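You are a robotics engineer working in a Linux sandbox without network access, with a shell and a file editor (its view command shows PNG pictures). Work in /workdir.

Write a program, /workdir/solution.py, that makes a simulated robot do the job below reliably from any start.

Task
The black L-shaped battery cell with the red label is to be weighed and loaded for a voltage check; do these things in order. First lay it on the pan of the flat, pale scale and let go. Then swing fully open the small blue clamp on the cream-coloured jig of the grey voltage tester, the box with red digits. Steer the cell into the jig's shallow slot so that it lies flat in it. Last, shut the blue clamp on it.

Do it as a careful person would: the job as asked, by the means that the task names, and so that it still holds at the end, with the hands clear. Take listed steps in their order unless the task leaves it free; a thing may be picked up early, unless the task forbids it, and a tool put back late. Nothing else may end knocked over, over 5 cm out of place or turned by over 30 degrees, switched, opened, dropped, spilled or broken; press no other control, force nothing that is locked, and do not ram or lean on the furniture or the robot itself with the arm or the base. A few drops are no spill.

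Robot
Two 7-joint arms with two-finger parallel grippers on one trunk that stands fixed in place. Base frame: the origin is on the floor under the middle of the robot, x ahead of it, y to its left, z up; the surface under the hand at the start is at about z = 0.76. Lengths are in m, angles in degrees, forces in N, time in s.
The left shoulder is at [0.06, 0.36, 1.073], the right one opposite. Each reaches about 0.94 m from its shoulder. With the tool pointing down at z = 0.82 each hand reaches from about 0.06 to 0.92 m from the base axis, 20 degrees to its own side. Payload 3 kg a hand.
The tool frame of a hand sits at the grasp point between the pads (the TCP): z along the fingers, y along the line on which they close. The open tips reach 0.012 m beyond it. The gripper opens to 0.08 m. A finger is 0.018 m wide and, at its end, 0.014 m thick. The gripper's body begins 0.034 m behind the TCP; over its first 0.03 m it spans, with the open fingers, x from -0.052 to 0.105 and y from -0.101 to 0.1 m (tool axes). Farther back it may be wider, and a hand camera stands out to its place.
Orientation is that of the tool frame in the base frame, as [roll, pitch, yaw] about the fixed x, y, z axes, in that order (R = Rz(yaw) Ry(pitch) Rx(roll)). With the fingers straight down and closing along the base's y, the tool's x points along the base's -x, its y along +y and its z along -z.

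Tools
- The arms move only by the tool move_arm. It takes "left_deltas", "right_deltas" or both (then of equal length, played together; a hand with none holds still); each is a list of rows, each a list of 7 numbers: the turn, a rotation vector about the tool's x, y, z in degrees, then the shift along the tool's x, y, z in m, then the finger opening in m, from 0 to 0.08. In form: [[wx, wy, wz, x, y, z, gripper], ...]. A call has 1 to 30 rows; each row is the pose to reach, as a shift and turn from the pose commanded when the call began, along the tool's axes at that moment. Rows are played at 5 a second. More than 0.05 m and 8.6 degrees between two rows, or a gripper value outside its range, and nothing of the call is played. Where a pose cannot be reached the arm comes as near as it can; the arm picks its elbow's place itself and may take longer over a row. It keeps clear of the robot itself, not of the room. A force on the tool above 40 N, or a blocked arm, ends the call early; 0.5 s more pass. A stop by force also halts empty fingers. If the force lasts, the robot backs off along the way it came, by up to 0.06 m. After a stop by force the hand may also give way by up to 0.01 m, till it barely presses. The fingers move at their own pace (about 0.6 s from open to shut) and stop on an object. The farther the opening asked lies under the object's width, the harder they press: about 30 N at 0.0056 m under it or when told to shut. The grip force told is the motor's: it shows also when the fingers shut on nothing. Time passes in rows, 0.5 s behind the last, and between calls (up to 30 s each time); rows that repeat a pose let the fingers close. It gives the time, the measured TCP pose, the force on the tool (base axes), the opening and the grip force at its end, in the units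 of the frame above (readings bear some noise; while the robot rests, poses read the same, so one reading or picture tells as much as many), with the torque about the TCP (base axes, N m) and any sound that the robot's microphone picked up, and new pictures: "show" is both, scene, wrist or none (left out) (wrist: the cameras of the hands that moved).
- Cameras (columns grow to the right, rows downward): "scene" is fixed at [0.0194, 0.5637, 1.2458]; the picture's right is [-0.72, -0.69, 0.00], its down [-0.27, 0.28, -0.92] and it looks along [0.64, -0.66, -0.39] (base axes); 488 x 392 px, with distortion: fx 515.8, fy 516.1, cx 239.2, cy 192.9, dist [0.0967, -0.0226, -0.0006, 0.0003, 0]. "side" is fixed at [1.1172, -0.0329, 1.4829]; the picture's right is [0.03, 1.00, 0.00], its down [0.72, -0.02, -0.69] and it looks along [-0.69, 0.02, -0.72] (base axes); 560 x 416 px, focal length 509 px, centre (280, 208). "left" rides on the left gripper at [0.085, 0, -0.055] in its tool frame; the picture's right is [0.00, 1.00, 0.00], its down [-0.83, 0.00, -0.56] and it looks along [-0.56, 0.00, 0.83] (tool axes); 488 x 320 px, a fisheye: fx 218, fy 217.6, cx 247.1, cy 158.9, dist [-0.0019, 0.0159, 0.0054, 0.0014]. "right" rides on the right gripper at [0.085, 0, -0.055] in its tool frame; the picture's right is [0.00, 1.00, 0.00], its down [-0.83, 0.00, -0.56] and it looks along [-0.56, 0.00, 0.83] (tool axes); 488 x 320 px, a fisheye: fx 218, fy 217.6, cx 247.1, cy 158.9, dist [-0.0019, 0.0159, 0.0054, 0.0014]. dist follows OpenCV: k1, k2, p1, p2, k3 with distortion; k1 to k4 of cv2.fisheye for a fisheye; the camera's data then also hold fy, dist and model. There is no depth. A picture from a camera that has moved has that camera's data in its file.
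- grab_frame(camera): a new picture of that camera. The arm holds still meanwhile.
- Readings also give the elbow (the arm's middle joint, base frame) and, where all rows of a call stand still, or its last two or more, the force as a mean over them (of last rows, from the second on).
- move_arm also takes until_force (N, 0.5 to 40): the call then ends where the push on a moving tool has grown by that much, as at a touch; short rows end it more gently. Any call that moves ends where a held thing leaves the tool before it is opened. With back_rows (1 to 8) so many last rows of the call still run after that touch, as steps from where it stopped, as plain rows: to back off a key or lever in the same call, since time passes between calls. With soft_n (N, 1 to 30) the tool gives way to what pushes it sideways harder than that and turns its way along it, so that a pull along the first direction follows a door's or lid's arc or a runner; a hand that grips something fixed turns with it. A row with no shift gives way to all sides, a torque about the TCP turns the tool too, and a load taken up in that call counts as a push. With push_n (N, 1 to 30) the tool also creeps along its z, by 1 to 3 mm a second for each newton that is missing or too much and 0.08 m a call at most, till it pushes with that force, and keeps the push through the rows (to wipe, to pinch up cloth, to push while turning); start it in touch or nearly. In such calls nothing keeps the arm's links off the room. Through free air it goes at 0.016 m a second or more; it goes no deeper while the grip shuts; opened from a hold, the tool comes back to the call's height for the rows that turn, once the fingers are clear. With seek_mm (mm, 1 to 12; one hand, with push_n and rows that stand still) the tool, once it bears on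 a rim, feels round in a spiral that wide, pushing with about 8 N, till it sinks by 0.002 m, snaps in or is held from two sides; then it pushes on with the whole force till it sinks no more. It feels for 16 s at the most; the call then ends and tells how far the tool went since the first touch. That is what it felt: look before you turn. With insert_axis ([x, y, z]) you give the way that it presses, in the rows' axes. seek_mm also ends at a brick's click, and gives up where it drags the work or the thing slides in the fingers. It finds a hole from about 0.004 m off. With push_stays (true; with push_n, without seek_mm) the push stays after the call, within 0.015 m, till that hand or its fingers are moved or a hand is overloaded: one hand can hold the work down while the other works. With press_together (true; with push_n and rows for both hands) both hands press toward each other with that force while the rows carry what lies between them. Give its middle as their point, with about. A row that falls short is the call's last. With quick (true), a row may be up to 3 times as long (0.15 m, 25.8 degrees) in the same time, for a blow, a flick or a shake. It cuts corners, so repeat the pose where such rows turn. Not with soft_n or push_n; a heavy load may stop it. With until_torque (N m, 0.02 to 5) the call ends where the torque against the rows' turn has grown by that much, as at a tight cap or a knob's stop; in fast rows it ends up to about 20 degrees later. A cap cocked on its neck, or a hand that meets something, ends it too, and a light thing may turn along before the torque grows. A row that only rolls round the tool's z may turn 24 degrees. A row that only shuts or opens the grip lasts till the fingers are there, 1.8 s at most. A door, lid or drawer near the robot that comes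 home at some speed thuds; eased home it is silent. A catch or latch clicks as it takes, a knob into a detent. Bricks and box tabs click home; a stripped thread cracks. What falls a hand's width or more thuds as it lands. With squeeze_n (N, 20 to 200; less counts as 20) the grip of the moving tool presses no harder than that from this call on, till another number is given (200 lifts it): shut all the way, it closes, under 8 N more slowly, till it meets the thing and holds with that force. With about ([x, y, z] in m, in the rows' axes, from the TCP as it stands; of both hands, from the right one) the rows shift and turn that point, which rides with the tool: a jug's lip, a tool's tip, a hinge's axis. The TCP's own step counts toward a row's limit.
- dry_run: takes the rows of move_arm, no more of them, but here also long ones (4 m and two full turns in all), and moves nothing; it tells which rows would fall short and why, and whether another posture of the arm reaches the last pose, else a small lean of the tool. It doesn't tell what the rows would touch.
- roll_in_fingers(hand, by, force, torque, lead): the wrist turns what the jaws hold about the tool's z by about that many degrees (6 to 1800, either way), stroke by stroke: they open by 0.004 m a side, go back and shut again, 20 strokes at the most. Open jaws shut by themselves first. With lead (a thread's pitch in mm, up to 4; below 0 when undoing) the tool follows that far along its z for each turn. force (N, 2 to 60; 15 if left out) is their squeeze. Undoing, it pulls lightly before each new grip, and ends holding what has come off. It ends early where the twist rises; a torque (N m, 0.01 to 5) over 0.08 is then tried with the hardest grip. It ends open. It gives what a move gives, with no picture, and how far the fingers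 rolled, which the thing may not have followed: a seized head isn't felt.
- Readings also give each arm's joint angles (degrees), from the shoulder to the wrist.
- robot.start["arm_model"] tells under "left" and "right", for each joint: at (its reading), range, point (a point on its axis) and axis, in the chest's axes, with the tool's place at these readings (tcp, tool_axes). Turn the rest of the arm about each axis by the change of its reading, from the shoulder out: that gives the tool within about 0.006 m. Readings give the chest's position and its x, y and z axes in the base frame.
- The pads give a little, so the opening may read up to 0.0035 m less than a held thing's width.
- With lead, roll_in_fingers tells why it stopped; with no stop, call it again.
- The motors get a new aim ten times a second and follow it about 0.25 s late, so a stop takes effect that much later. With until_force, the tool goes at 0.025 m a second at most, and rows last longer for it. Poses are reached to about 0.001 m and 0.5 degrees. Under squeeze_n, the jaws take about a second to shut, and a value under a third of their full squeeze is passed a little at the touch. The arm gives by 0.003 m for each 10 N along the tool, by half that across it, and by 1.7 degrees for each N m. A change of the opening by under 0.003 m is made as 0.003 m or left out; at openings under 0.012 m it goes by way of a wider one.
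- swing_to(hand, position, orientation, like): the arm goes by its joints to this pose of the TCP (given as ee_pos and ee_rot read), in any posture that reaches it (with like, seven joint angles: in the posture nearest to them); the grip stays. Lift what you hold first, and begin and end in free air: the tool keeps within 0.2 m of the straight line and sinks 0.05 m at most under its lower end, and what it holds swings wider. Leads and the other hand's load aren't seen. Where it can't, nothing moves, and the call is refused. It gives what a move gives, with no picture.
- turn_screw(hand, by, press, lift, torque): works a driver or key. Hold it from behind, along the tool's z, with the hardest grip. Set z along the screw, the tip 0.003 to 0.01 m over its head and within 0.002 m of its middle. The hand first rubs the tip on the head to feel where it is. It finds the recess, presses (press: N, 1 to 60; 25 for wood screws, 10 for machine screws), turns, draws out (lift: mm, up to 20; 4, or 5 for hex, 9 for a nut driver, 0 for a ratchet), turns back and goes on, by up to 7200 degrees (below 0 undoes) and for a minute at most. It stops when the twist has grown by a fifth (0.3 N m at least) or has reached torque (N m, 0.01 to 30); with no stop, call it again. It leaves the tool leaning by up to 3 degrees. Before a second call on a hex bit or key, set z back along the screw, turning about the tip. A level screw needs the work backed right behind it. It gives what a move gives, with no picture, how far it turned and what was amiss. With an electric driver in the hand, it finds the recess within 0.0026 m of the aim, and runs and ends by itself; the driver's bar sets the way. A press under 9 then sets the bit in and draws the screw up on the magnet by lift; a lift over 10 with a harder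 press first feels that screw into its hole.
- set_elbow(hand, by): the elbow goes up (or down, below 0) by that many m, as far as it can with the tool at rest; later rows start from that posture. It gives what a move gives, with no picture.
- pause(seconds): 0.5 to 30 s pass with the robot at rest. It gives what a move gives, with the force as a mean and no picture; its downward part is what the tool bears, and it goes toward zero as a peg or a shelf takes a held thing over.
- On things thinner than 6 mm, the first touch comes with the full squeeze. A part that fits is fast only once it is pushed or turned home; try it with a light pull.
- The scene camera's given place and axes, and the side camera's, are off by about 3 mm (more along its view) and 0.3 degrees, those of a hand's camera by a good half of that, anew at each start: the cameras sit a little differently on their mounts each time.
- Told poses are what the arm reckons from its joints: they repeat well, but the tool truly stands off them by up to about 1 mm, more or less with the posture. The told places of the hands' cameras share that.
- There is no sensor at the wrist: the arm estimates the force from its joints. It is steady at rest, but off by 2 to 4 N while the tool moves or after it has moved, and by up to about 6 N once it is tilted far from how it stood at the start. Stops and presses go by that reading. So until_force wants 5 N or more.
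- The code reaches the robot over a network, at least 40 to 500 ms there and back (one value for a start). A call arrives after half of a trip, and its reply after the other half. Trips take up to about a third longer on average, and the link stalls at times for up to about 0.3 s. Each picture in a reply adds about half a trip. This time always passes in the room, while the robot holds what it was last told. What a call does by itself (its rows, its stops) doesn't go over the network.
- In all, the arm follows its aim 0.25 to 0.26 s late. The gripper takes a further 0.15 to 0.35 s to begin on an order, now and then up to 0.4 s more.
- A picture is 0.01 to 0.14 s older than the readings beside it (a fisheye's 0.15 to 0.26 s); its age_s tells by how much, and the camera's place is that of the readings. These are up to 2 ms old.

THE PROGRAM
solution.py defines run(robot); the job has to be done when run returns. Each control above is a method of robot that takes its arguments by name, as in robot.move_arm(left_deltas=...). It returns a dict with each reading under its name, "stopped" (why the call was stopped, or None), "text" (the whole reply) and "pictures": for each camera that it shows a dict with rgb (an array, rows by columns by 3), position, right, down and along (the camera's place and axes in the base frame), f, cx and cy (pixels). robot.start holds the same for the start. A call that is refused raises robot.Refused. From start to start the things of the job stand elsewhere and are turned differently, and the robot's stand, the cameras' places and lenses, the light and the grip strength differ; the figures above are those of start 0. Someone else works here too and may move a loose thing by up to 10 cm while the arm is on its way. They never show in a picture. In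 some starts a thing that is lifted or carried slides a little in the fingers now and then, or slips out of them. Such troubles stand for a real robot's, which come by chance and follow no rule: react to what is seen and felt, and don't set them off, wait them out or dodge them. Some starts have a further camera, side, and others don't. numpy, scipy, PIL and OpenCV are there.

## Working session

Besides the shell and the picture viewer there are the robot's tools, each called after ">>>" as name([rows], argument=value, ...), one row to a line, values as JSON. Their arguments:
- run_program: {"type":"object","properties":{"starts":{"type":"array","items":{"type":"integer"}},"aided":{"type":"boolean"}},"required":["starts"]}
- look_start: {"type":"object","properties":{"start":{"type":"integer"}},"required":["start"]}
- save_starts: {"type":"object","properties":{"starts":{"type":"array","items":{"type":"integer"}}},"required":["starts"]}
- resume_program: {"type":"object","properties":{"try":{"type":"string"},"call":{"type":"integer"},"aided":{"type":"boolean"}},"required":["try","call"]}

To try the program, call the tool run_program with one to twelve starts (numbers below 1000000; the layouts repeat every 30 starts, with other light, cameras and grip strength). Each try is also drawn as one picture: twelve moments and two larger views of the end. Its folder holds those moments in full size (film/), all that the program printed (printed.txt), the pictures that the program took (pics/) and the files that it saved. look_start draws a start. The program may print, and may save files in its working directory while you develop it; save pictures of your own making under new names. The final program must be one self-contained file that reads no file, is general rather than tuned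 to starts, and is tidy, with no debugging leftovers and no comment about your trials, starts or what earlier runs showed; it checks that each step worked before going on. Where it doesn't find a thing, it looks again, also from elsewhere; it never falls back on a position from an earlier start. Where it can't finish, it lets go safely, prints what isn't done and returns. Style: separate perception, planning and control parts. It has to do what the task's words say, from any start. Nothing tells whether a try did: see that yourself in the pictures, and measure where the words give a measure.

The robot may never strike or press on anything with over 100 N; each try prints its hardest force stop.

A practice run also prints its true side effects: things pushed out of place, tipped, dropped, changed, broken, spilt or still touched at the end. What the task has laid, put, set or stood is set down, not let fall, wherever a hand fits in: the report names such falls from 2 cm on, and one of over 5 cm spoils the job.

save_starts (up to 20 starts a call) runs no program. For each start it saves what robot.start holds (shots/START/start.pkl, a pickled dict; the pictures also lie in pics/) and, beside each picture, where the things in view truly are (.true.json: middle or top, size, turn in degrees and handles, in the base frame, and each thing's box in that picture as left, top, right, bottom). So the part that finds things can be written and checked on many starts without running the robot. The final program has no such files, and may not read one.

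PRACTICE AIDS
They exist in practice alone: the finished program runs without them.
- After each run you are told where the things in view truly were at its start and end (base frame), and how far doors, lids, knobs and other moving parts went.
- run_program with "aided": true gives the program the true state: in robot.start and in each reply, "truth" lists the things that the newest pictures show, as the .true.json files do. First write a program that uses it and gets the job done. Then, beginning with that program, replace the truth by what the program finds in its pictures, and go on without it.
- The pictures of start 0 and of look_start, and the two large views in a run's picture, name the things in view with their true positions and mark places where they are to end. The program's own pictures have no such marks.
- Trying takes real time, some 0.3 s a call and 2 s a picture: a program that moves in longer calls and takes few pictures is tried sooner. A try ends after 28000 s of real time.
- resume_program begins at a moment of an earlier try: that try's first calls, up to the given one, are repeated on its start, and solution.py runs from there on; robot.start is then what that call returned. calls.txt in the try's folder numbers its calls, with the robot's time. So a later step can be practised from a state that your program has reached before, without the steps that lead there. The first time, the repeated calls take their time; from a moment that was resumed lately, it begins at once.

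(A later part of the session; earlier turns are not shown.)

View /workdir/v/s0.png

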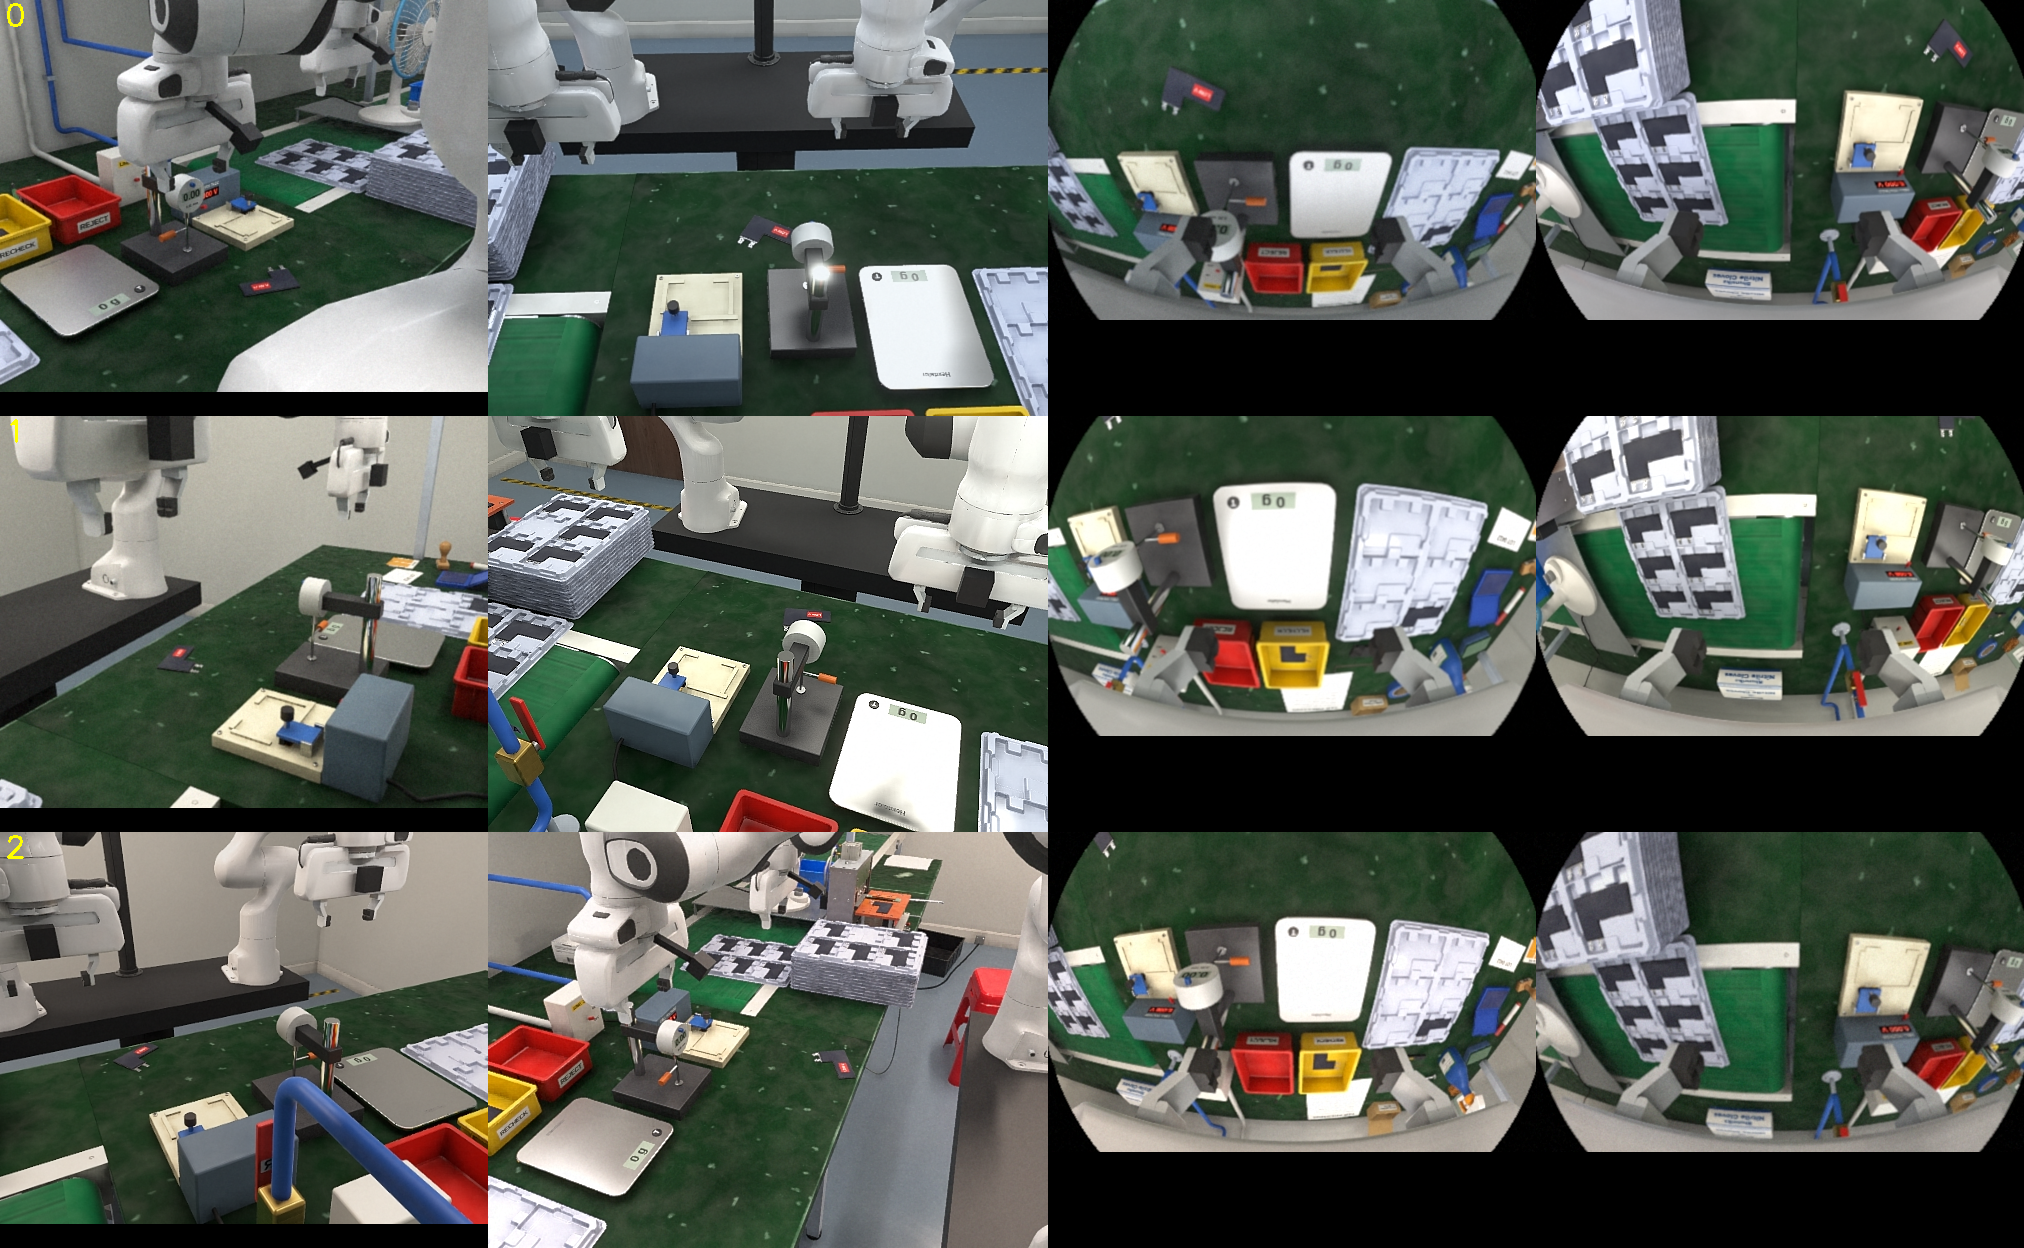

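```bash
cd /workdir && cat > dev/base.py <<'E'
import math, pickle
import numpy as np, cv2
from scipy.spatial.transform import Rotation as Rot

def rot_of(rpy): return Rot.from_euler('xyz', rpy, degrees=True).as_matrix()
def Rz(a): return Rot.from_euler('z', a, degrees=True).as_matrix()
def Ry(a): return Rot.from_euler('y', a, degrees=True).as_matrix()
def Rx(a): return Rot.from_euler('x', a, degrees=True).as_matrix()
DOWN = np.diag([-1., 1., -1.])
def down(yaw=0., pitch=0.): return Rz(yaw) @ Ry(pitch) @ DOWN

class Arm:
    def __init__(s, robot, side):
        s.robot, s.side = robot, side
        s.read(robot.start); s.grip = s.opening
    def read(s, r):
        s.last = r
        s.p = np.array(r[s.side+'_ee_pos']); s.R = rot_of(r[s.side+'_ee_rot'])
        s.opening = r[s.side+'_opening']; s.force = np.array(r[s.side+'_wrist_force'])
        s.q = r[s.side+'_joint angles']
    def rows(s, poses):
        out = []
        for p, R, g in poses:
            out.append(list(Rot.from_matrix(s.R.T @ R).as_rotvec(degrees=True)) + list(s.R.T @ (p - s.p)) + [g])
        return [[float(v) for v in r] for r in out]
    def go(s, p=None, R=None, grip=None, step=0.04, turn=8., hold=0, **kw):
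        p = s.p.copy() if p is None else np.array(p, float); R = s.R.copy() if R is None else R
        if grip is not None: s.grip = grip
        while True:
            rv = Rot.from_matrix(s.R.T @ R).as_rotvec()
            n = max(1, math.ceil(np.linalg.norm(p - s.p)/step), math.ceil(np.degrees(np.linalg.norm(rv))/turn))
            poses = [(s.p + (p - s.p)*k/n, s.R @ Rot.from_rotvec(rv*k/n).as_matrix(), s.grip) for k in range(1, n+1)]
            poses += [poses[-1]]*hold
            r = s.robot.move_arm(**{s.side+'_deltas': s.rows(poses[:30])}, **kw)
            s.read(r)
            if len(poses) <= 30 or r['stopped']: return r
    def pic(s):
        r = s.robot.grab_frame(camera=s.side)
        return r['pictures'][s.side]
E
cat > solution.py <<'E'
import sys; sys.path.insert(0,'/workdir/dev')
from base import *
def run(robot):
    T={t['name']:t for t in robot.start['truth']} if isinstance(robot.start['truth'],list) else robot.start['truth']
    print(T.keys())
    jig=np.array(T['tester jig']['top']); cell=np.array(T['red-flagged battery cell']['centre'])
    L,R=Arm(robot,'left'),Arm(robot,'right')
    L.go([0.45,0.35,1.05],down())
    pics=[]
    def snap(A,name):
        p=A.pic(); pics.append((name,p,A.p.copy(),A.R.copy())); print(name,A.p,A.q,A.last['stopped'])
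    R.go(jig+[0,-0.02,0.22],down()); snap(R,'j22')
    R.go(jig+[0,-0.02,0.12],down()); snap(R,'j12')
    R.go(jig+[-0.02,-0.0,0.07],down()); snap(R,'j07')
    R.go(jig+[-0.04,-0.0,0.04],down()); snap(R,'j04')
    R.go(jig+[-0.02,-0.01,0.12],down()); 
    R.go(jig+[0.02,-0.02,0.09],down(0,20)); snap(R,'jtilt')
    R.go(jig+[0.0,-0.03,0.12],down(0)); 
    R.go(jig+[0.0,-0.03,0.12],down(90)); snap(R,'j90')
    R.go(jig+[0.0,-0.03,0.07],down(90)); snap(R,'j90b')
    R.go(jig+[-0.05,-0.03,0.15],down(90))
    R.go(cell+[0,0,0.15],down(0)); snap(R,'c15')
    R.go(cell+[0,0,0.07],down(0)); snap(R,'c07')
    R.go(cell+[0,0,0.03],down(-29)); snap(R,'c03')
    R.go(cell+[0,0,0.06],down(-29),grip=0.0,hold=3); snap(R,'c06shut')
    R.go(cell+[0,0,0.06],down(-29),grip=0.03,hold=3); snap(R,'c06_30')
    R.go(cell+[0,0,0.06],down(-29),grip=0.06,hold=3); snap(R,'c06_60')
    print(R.last['text'])
    pickle.dump(pics,open('pics.pkl','wb'))
E
```

```text
(no output)
```

>>> run_program(starts=[0], aided=true)

```text
start 0: the program ran to its end; ended at 31 s after 30 calls; force stops 0; side effects: none; picture: runs/003_start0/film.png
truly, at the start (base frame, m): red-flagged battery cell middle [0.5, -0.006, 0.762], turned -119.0 degrees; small steel-top scale pan top [0.718, 0.225, 0.778], turned -90.0 degrees; blue tester clamp middle [0.698, -0.161, 0.796], turned to -0.0 degrees (shut 0.0, open 62.0); tester jig top [0.65, -0.13, 0.778], turned -90.0 degrees; gauge zero key middle [0.62, 0.05, 0.921], slid to -0.0 (shut 0.0, open 0.002); orange gauge lifter middle [0.638, 0.075, 0.828], slid to -0.0 (shut 0.0, open 0.02); small steel-top scale tare button middle [0.614, 0.17, 0.779], slid to -0.0 (shut 0.0, open 0.002); thickness gauge middle [0.675, 0.05,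 0.855], turned -90.0 degrees; battery cell middle [0.524, -0.523, 0.862], turned -89.0 degrees; cell tabs middle [0.562, -0.553, 0.863], turned to 17.4 degrees (shut 0.0, open 20.0); cell tabs middle [0.518, -0.051, 0.762], turned to -0.0 degrees (shut 0.0, open 20.0); small steel-top scale middle [0.7, 0.225, 0.769], turned -90.0 degrees; cell tabs middle [0.463, -0.555, 0.863], turned to 17.4 degrees (shut 0.0, open 20.0); battery cell middle [0.425, -0.525, 0.862], turned -88.0 degrees; battery cell middle [0.666, -0.515, 0.767], turned -88.0 degrees; tester power switch middle [0.737, -0.078, 0.801], turned to 22.0 degrees (shut -22.0, open 22.0)
truly, at the end (base frame, m): red-flagged battery cell middle [0.5, -0.006, 0.762], turned -119.0 degrees; small steel-top scale pan top [0.718, 0.225, 0.778], turned -90.0 degrees; blue tester clamp middle [0.698, -0.161, 0.796], turned to -0.0 degrees (shut 0.0, open 62.0); tester jig top [0.65, -0.13, 0.778], turned -90.0 degrees; cell tabs middle [0.518, -0.051, 0.762], turned to -0.0 degrees (shut 0.0, open 20.0); orange gauge lifter middle [0.638, 0.075, 0.828], slid to -0.0 (shut 0.0, open 0.02); gauge zero key middle [0.62, 0.05, 0.921], slid to -0.0 (shut 0.0, open 0.002); thickness gauge middle [0.675, 0.05, 0.855], turned -90.0 degrees; small steel-top scale tare button middle [0.614, 0.17, 0.779], slid to -0.0 (shut 0.0, open 0.002); tester power switch middle [0.737, -0.078, 0.801], turned to 22.0 degrees (shut -22.0, open 22.0); small steel-top scale middle [0.7, 0.225, 0.769], turned -90.0 degrees; line breaker middle [0.917, -0.045, 0.82], turned to 22.0 degrees (shut -22.0, open 22.0); cell tray middle [0.755, 0.475, 0.766], turned -90.0 degrees
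truly, parts that move: blue tester clamp turns from 0 (shut) to 62 (open) degrees: -0 at the start, -0 to -0 on the way, -0 at the end; gauge zero key slides from 0 (shut) to 2 (open) mm: -0 at the start, -0 to -0 on the way, -0 at the end; orange gauge lifter slides from 0 (shut) to 20 (open) mm: -0 at the start, -0 to -0 on the way, -0 at the end; small steel-top scale tare button slides from 0 (shut) to 2 (open) mm: -0 at the start, -0 to -0 on the way, -0 at the end; cell tabs turns from 0 (shut) to 20 (open) degrees: 17.4 at the start, 17.4 to 17.4 on the way, 17.4 at the end; cell tabs turns from 0 (shut) to 20 (open) degrees: -0 at the start, -0 to -0 on the way, -0 at the end; cell tabs turns from 0 (shut) to 20 (open) degrees: 17.4 at the start, 17.4 to 17.4 on the way, 17.4 at the end; tester power switch turns from -22 (shut) to 22 (open) degrees: 22 at the start, 22 to 22 on the way, 22 at the end
dict_keys(['red-flagged battery cell', 'small steel-top scale pan', 'blue tester clamp', 'tester jig', 'gauge zero key', 'orange gauge lifter', 'small steel-top scale tare button', 'thickness gauge', 'battery cell', 'cell tabs', 'small steel-top scale', 'tester power switch'])
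j22 [ 0.6494 -0.1493  0.998 ] [13.1, 17.6, 7.1, 106.2, -2.7, 56.5, 21.5] None
j12 [ 0.6507 -0.1499  0.8982] [13.4, 25.8, 6.5, 110.0, -3.8, 44.2, 22.0] None
j07 [ 0.63   -0.1303  0.848 ] [15.8, 29.5, 6.3, 112.9, -5.1, 37.9, 25.4] None
j04 [ 0.6099 -0.1298  0.8182] [16.6, 30.6, 6.0, 116.8, -5.7, 32.9, 26.5] None
jtilt [ 0.6705 -0.149   0.8681] [11.3, 42.0, 7.8, 84.9, 1.0, 72.3, 17.3] None
j90 [ 0.6496 -0.1598  0.8984] [-1.0, 26.7, 21.0, 110.8, -13.3, 44.7, -63.2] None
j90b [ 0.6498 -0.1597  0.8485] [0.5, 32.0, 19.0, 110.7, -15.7, 39.7, -60.8] None
c15 [ 0.4993 -0.0054  0.9134] [21.9, 16.0, 17.1, 123.6, -6.8, 41.6, 43.4] None
c07 [ 0.5001 -0.0057  0.8323] [24.0, 25.8, 14.3, 123.5, -11.3, 32.1, 46.3] None
c03 [ 0.4999 -0.0068  0.7918] [31.3, 30.3, 6.9, 123.4, -7.9, 26.3, 73.6] None
c06shut [ 0.5005 -0.0059  0.8221] [30.8, 26.5, 7.7, 123.5, -7.1, 30.5, 72.5] None
c06_30 [ 0.5002 -0.0056  0.8219] [30.9, 26.5, 7.6, 123.5, -7.0, 30.5, 73.0] None
c06_60 [ 0.4998 -0.0059  0.8216] [30.5, 26.4, 7.9, 123.9, -6.7, 30.0, 72.3] None
t: 30.9
left_ee_pos: [0.4509, 0.3496, 1.0501]
left_ee_rot: [180.0, 0.1, -179.9]
left_wrist_force: [-0.7, -1.5, 0.5]
left_mean force: [-0.78, -1.54, 0.52]
left_wrist_torque: [0.31, -0.01, -0.06]
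left_opening: 0.08
left_grasp_force: 0.0
left_joint angles: [9.9, -26.6, -8.0, 148.6, -4.2, 57.7, 5.0]
left_elbow: [-0.005, 0.383, 1.3921]
right_ee_pos: [0.4998, -0.0059, 0.8216]
right_ee_rot: [179.8, -0.1, 151.1]
right_wrist_force: [-1.6, -0.7, -0.3]
right_mean force: [-1.52, -0.8, -0.15]
right_wrist_torque: [0.01, -0.15, 0.11]
right_opening: 0.06
right_grasp_force: 0.1
right_joint angles: [30.5, 26.4, 7.9, 123.9, -6.7, 30.0, 72.3]
right_elbow: [0.238, -0.242, 1.32]
right joints allow a turn about the tool's z of: [90.0, -320.0]
chest position: [0.0, 0.0002, 1.0731]
chest axes: [[1.0, 0.0, 0.0], [0.0, 1.0, 0.0], [0.0, 0.0, 1.0]]
```

```bash
cd /workdir && ls runs/003_start0 runs/003_start0/pics | head -60; python3 - <<'E'
import pickle,cv2,numpy as np
P=pickle.load(open('runs/003_start0/pics.pkl','rb'))
def sh(idx,name,k=2):
    ims=[cv2.resize(P[i][1]['rgb'],None,fx=k,fy=k,interpolation=cv2.INTER_CUBIC) for i in idx]
    for im,i in zip(ims,idx): cv2.putText(im,P[i][0],(5,25),0,1,(255,255,0),2)
    rows=[np.hstack(ims[i:i+2]) for i in range(0,len(ims),2)]
    cv2.imwrite(name,np.vstack(rows)[:,:,::-1])
sh([1,2,3,4],'v/a.png'); sh([5,6,7,8],'v/b.png'); sh([9,10,11,12],'v/c.png')
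E
```

```text
runs/003_start0:
calls.txt
film
film.png
pics
pics.pkl
printed.txt
solution.py

runs/003_start0/pics:
000_left.json
000_left.png
000_right.json
000_right.png
000_scene.json
000_scene.png
000_side.json
000_side.png
003_right.json
003_right.png
006_right.json
006_right.png
008_right.json
008_right.png
010_right.json
010_right.png
014_right.json
014_right.png
017_right.json
017_right.png
020_right.json
020_right.png
023_right.json
023_right.png
026_right.json
026_right.png
028_right.json
028_right.png
030_right.json
030_right.png
033_right.json
033_right.png
035_right.json
035_right.png
```

View /workdir/v/a.png

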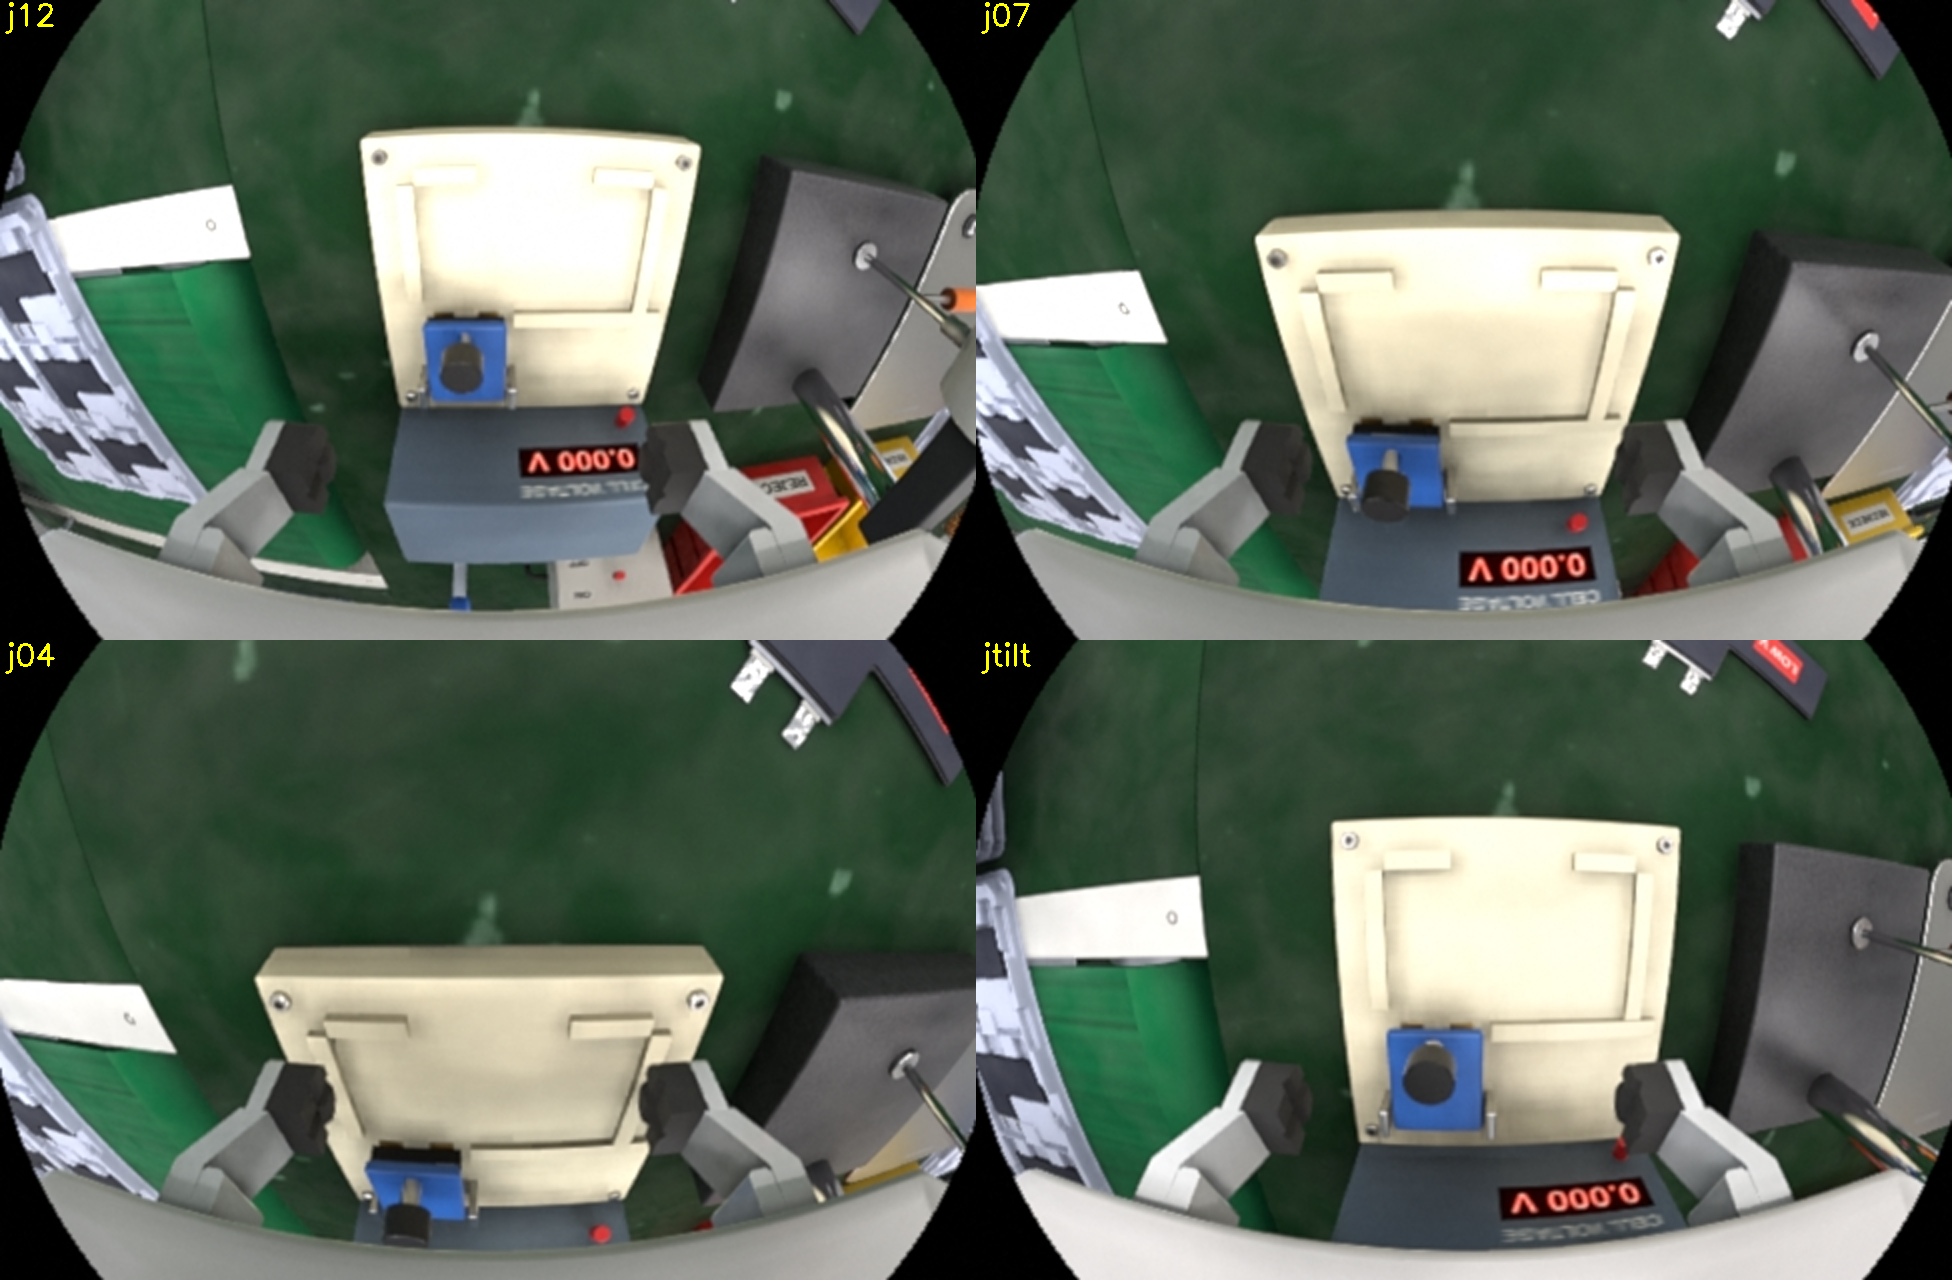

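View /workdir/v/b.png

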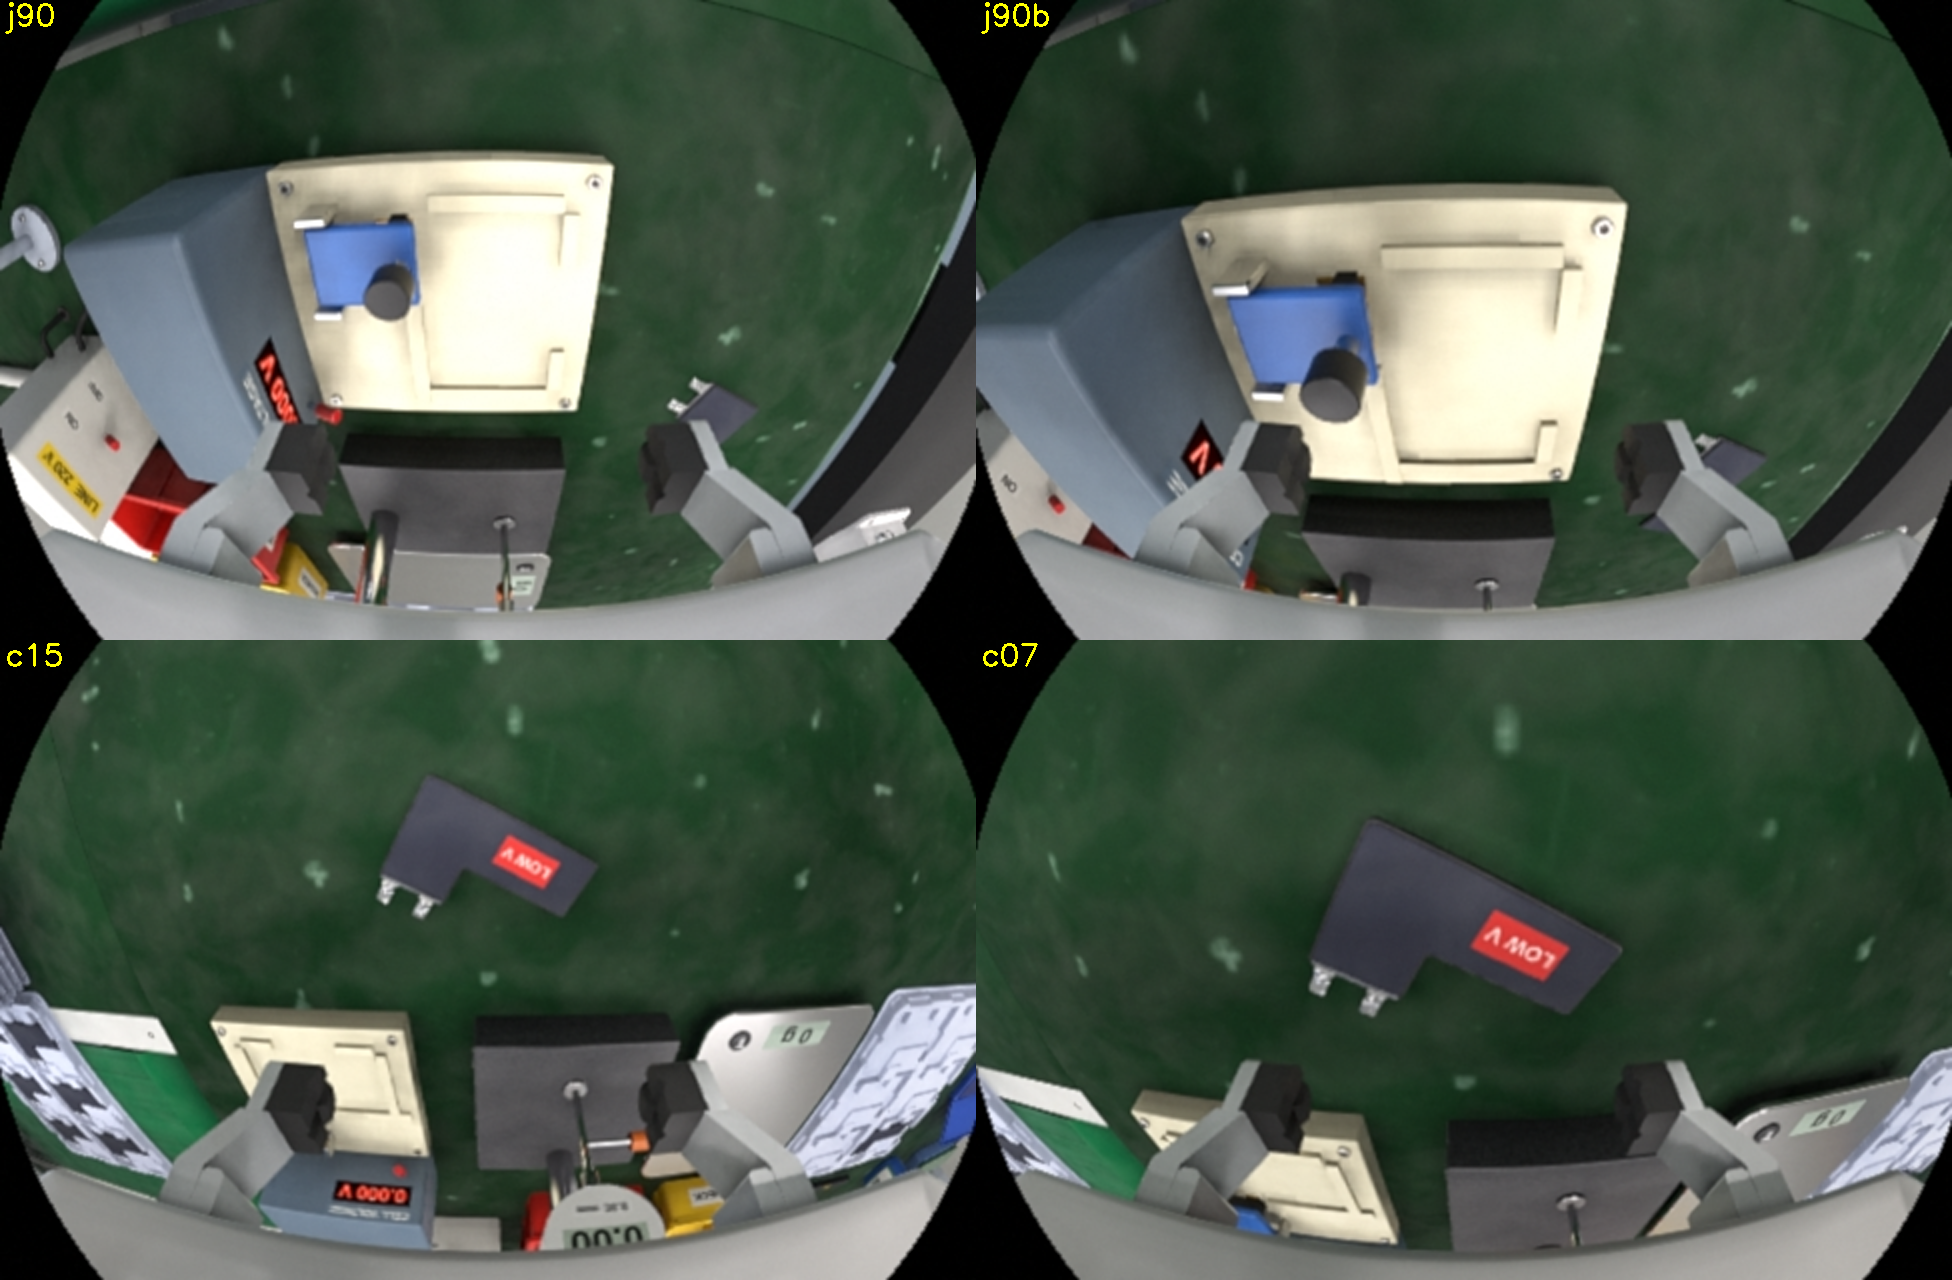

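View /workdir/v/c.png

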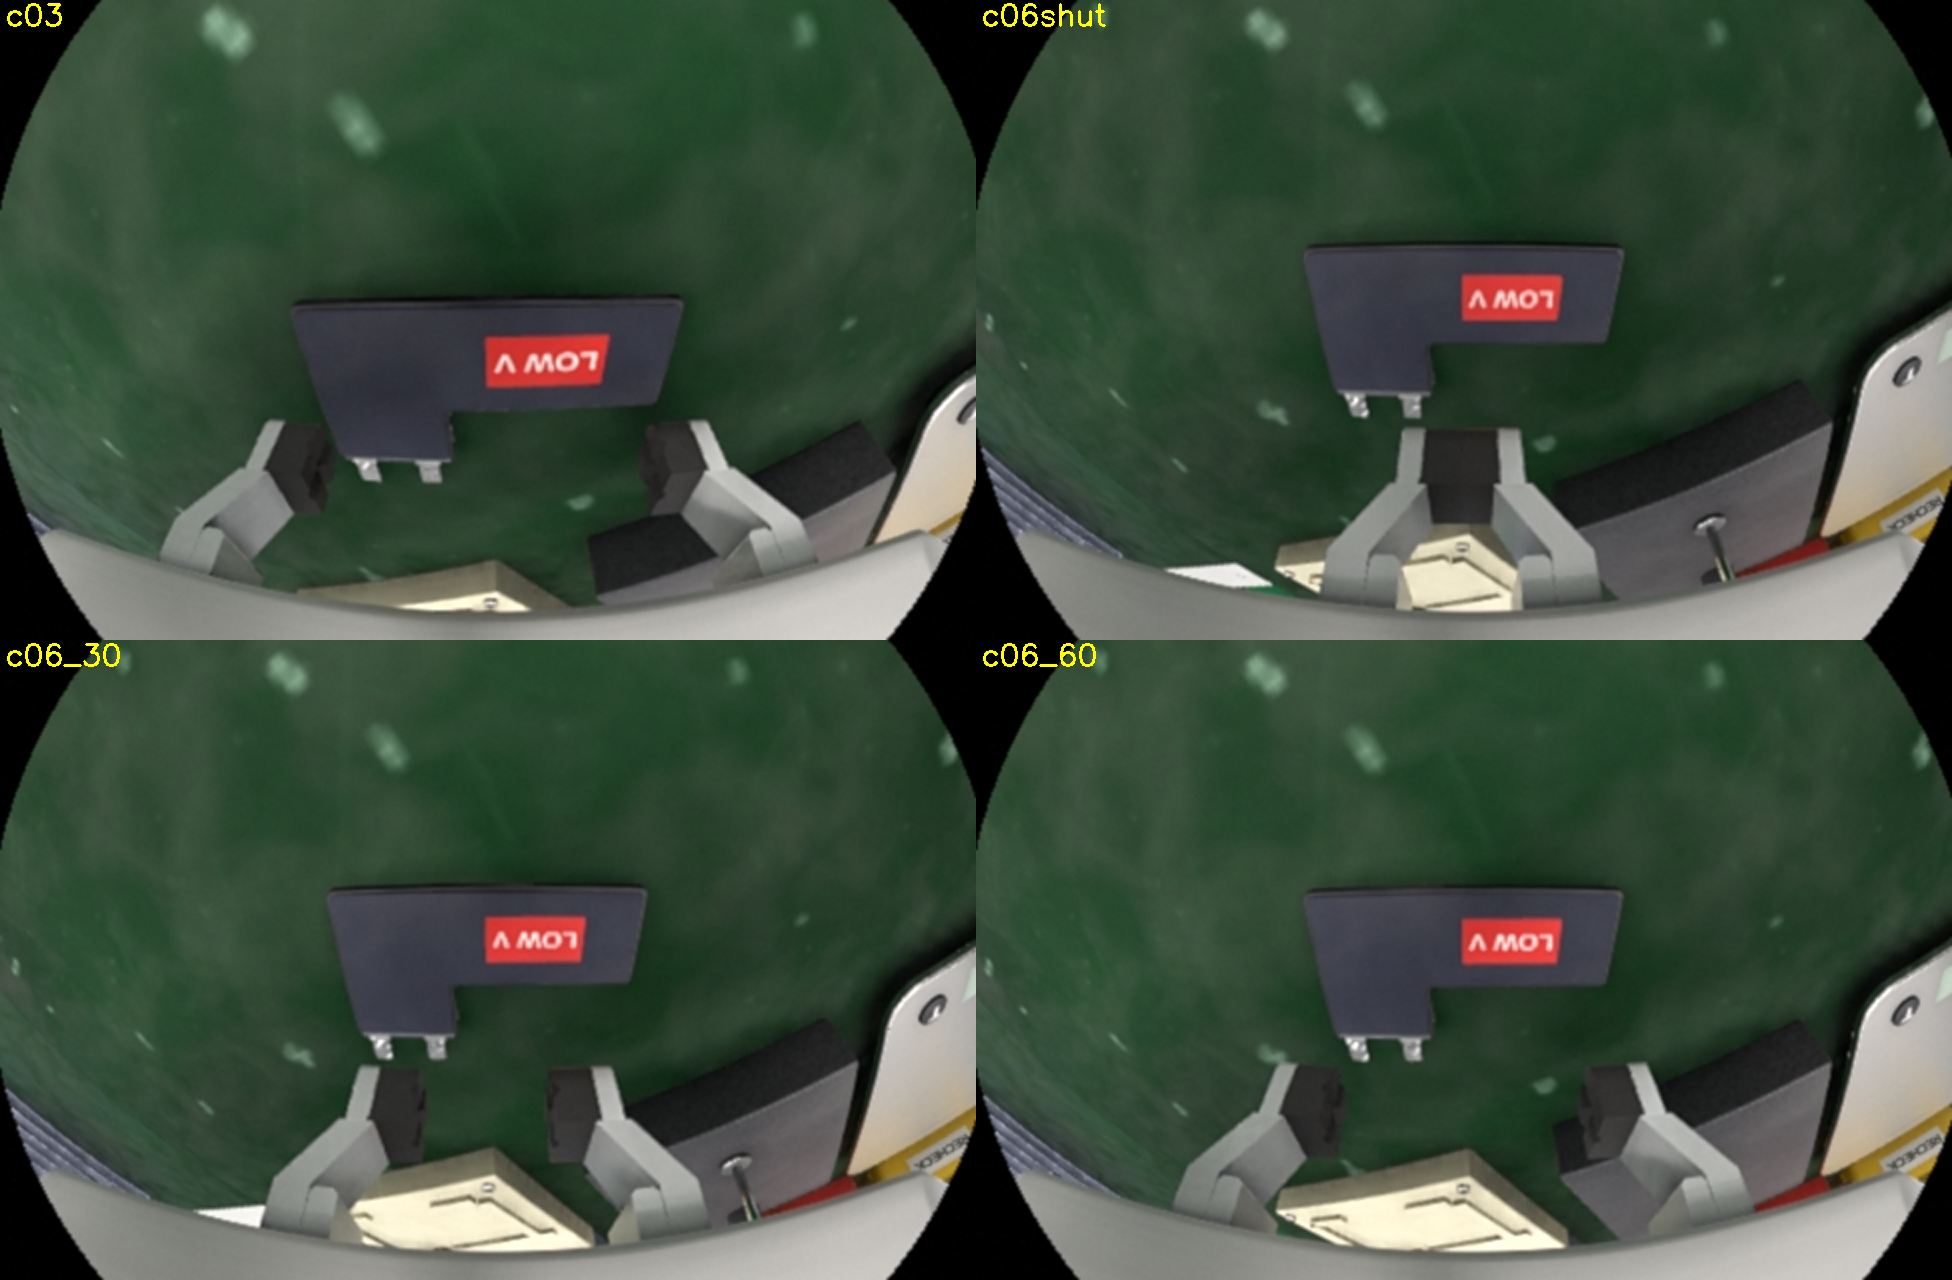

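```bash
cd /workdir && cat > dev/cam.py <<'E'
import numpy as np, cv2
class Cam:
    def __init__(s, p):
        s.rgb=p['rgb']; s.pos=np.array(p['position'],float)
        A=np.array([p['right'],p['down'],p['along']],float)
        u,_,vt=np.linalg.svd(A); s.A=u@vt
        s.fx=p['f']; s.fy=p.get('fy',p['f']); s.cx=p['cx']; s.cy=p['cy']
        s.model=p.get('model'); s.d=np.array(p.get('dist',[0]*5),float)
    def project(s,P):
        q=(np.asarray(P,float)-s.pos)@s.A.T
        x,y,z=q[...,0],q[...,1],q[...,2]
        if s.model=='fisheye':
            r=np.hypot(x,y)+1e-12; t=np.arctan2(r,z); t2=t*t; k=s.d
            m=t*(1+t2*(k[0]+t2*(k[1]+t2*(k[2]+t2*k[3]))))/r
            a,b=x*m,y*m
        else:
            z=np.maximum(z,1e-6); a,b=x/z,y/z; r2=np.minimum(a*a+b*b,1.5); k=s.d
            m=1+r2*(k[0]+r2*(k[1]+r2*k[4]))
            a,b=a*m+2*k[2]*a*b+k[3]*(r2+2*a*a), b*m+k[2]*(r2+2*b*b)+2*k[3]*a*b
        return np.stack([s.fx*a+s.cx,s.fy*b+s.cy],-1)
    def ray(s,uv):
        uv=np.asarray(uv,float); a=(uv[...,0]-s.cx)/s.fx; b=(uv[...,1]-s.cy)/s.fy
        if s.model=='fisheye':
            td=np.hypot(a,b)+1e-12; t=td.copy(); k=s.d
            for _ in range(12):
                t2=t*t; t=td/(1+t2*(k[0]+t2*(k[1]+t2*(k[2]+t2*k[3]))))
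            v=np.stack([a/td*np.sin(t),b/td*np.sin(t),np.cos(t)],-1)
        else:
            x,y=a.copy(),b.copy();k=s.d
            for _ in range(10):
                r2=x*x+y*y; m=1+r2*(k[0]+r2*(k[1]+r2*k[4])); x,y=a/m,b/m
            v=np.stack([x,y,np.ones_like(x)],-1); v/=np.linalg.norm(v,axis=-1,keepdims=True)
        return v@s.A
    def onz(s,uv,z):
        v=s.ray(uv); return s.pos+v*((z-s.pos[2])/v[...,2])[...,None]
    def warp(s,P,interp=cv2.INTER_CUBIC):
        uv=s.project(P).astype(np.float32)
        return cv2.remap(s.rgb,uv[...,0],uv[...,1],interp)
def plan(c,centre,yaw,half,res,grid=0.01):
    """picture with frame x to the right and frame y up"""
    u=np.arange(-half[0],half[0]+1e-9,res); v=np.arange(half[1],-half[1]-1e-9,-res)
    U,V=np.meshgrid(u,v); a=np.radians(yaw)
    P=np.stack([centre[0]+U*np.cos(a)-V*np.sin(a),centre[1]+U*np.sin(a)+V*np.cos(a),np.full_like(U,centre[2])],-1)
    im=c.warp(P).copy()
    if grid:
        ov=im.copy()
        for k in range(-30,31):
            x=int(round((k*grid+half[0])/res)); y=int(round((half[1]-k*grid)/res))
            cv2.line(ov,(x,0),(x,im.shape[0]),(0,255,255) if k else (255,0,255),1); cv2.line(ov,(0,y),(im.shape[1],y),(0,255,255) if k else (255,0,255),1)
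            cv2.putText(im,str(int(round(k*grid*1000))),(x+2,12),0,0.4,(255,128,0),1); cv2.putText(im,str(int(round(k*grid*1000))),(2,y-2),0,0.4,(255,128,0),1)
        im=cv2.addWeighted(im,0.7,ov,0.3,0)
    return im
def tri(obs):
    A=np.zeros((3,3)); b=np.zeros(3)
    for c,uv in obs:
        v=c.ray(np.array(uv,float)); M=np.eye(3)-np.outer(v,v); A+=M; b+=M@c.pos
    P=np.linalg.solve(A,b)
    return P,[round(float(np.linalg.norm(c.project(P)-uv)),2) for c,uv in obs]
E
python3 - <<'E'
import sys; sys.path.insert(0,'dev')
from cam import *; import pickle
P={n:Cam(p) for n,p,_,_ in pickle.load(open('runs/003_start0/pics.pkl','rb'))}
ims=[plan(P[n],[0.65,-0.13,0.778],-90,(0.08,0.11),0.00025) for n in ['j07','jtilt','j90b']]
cv2.imwrite('v/a.png',np.hstack(ims)[:,:,::-1])
ims=[plan(P[n],[0.5,-0.006,0.764],-119,(0.06,0.055),0.000125) for n in ['c07','c06_30']]
cv2.imwrite('v/b.png',np.hstack(ims)[:,:,::-1])
E
```

```text
(no output)
```

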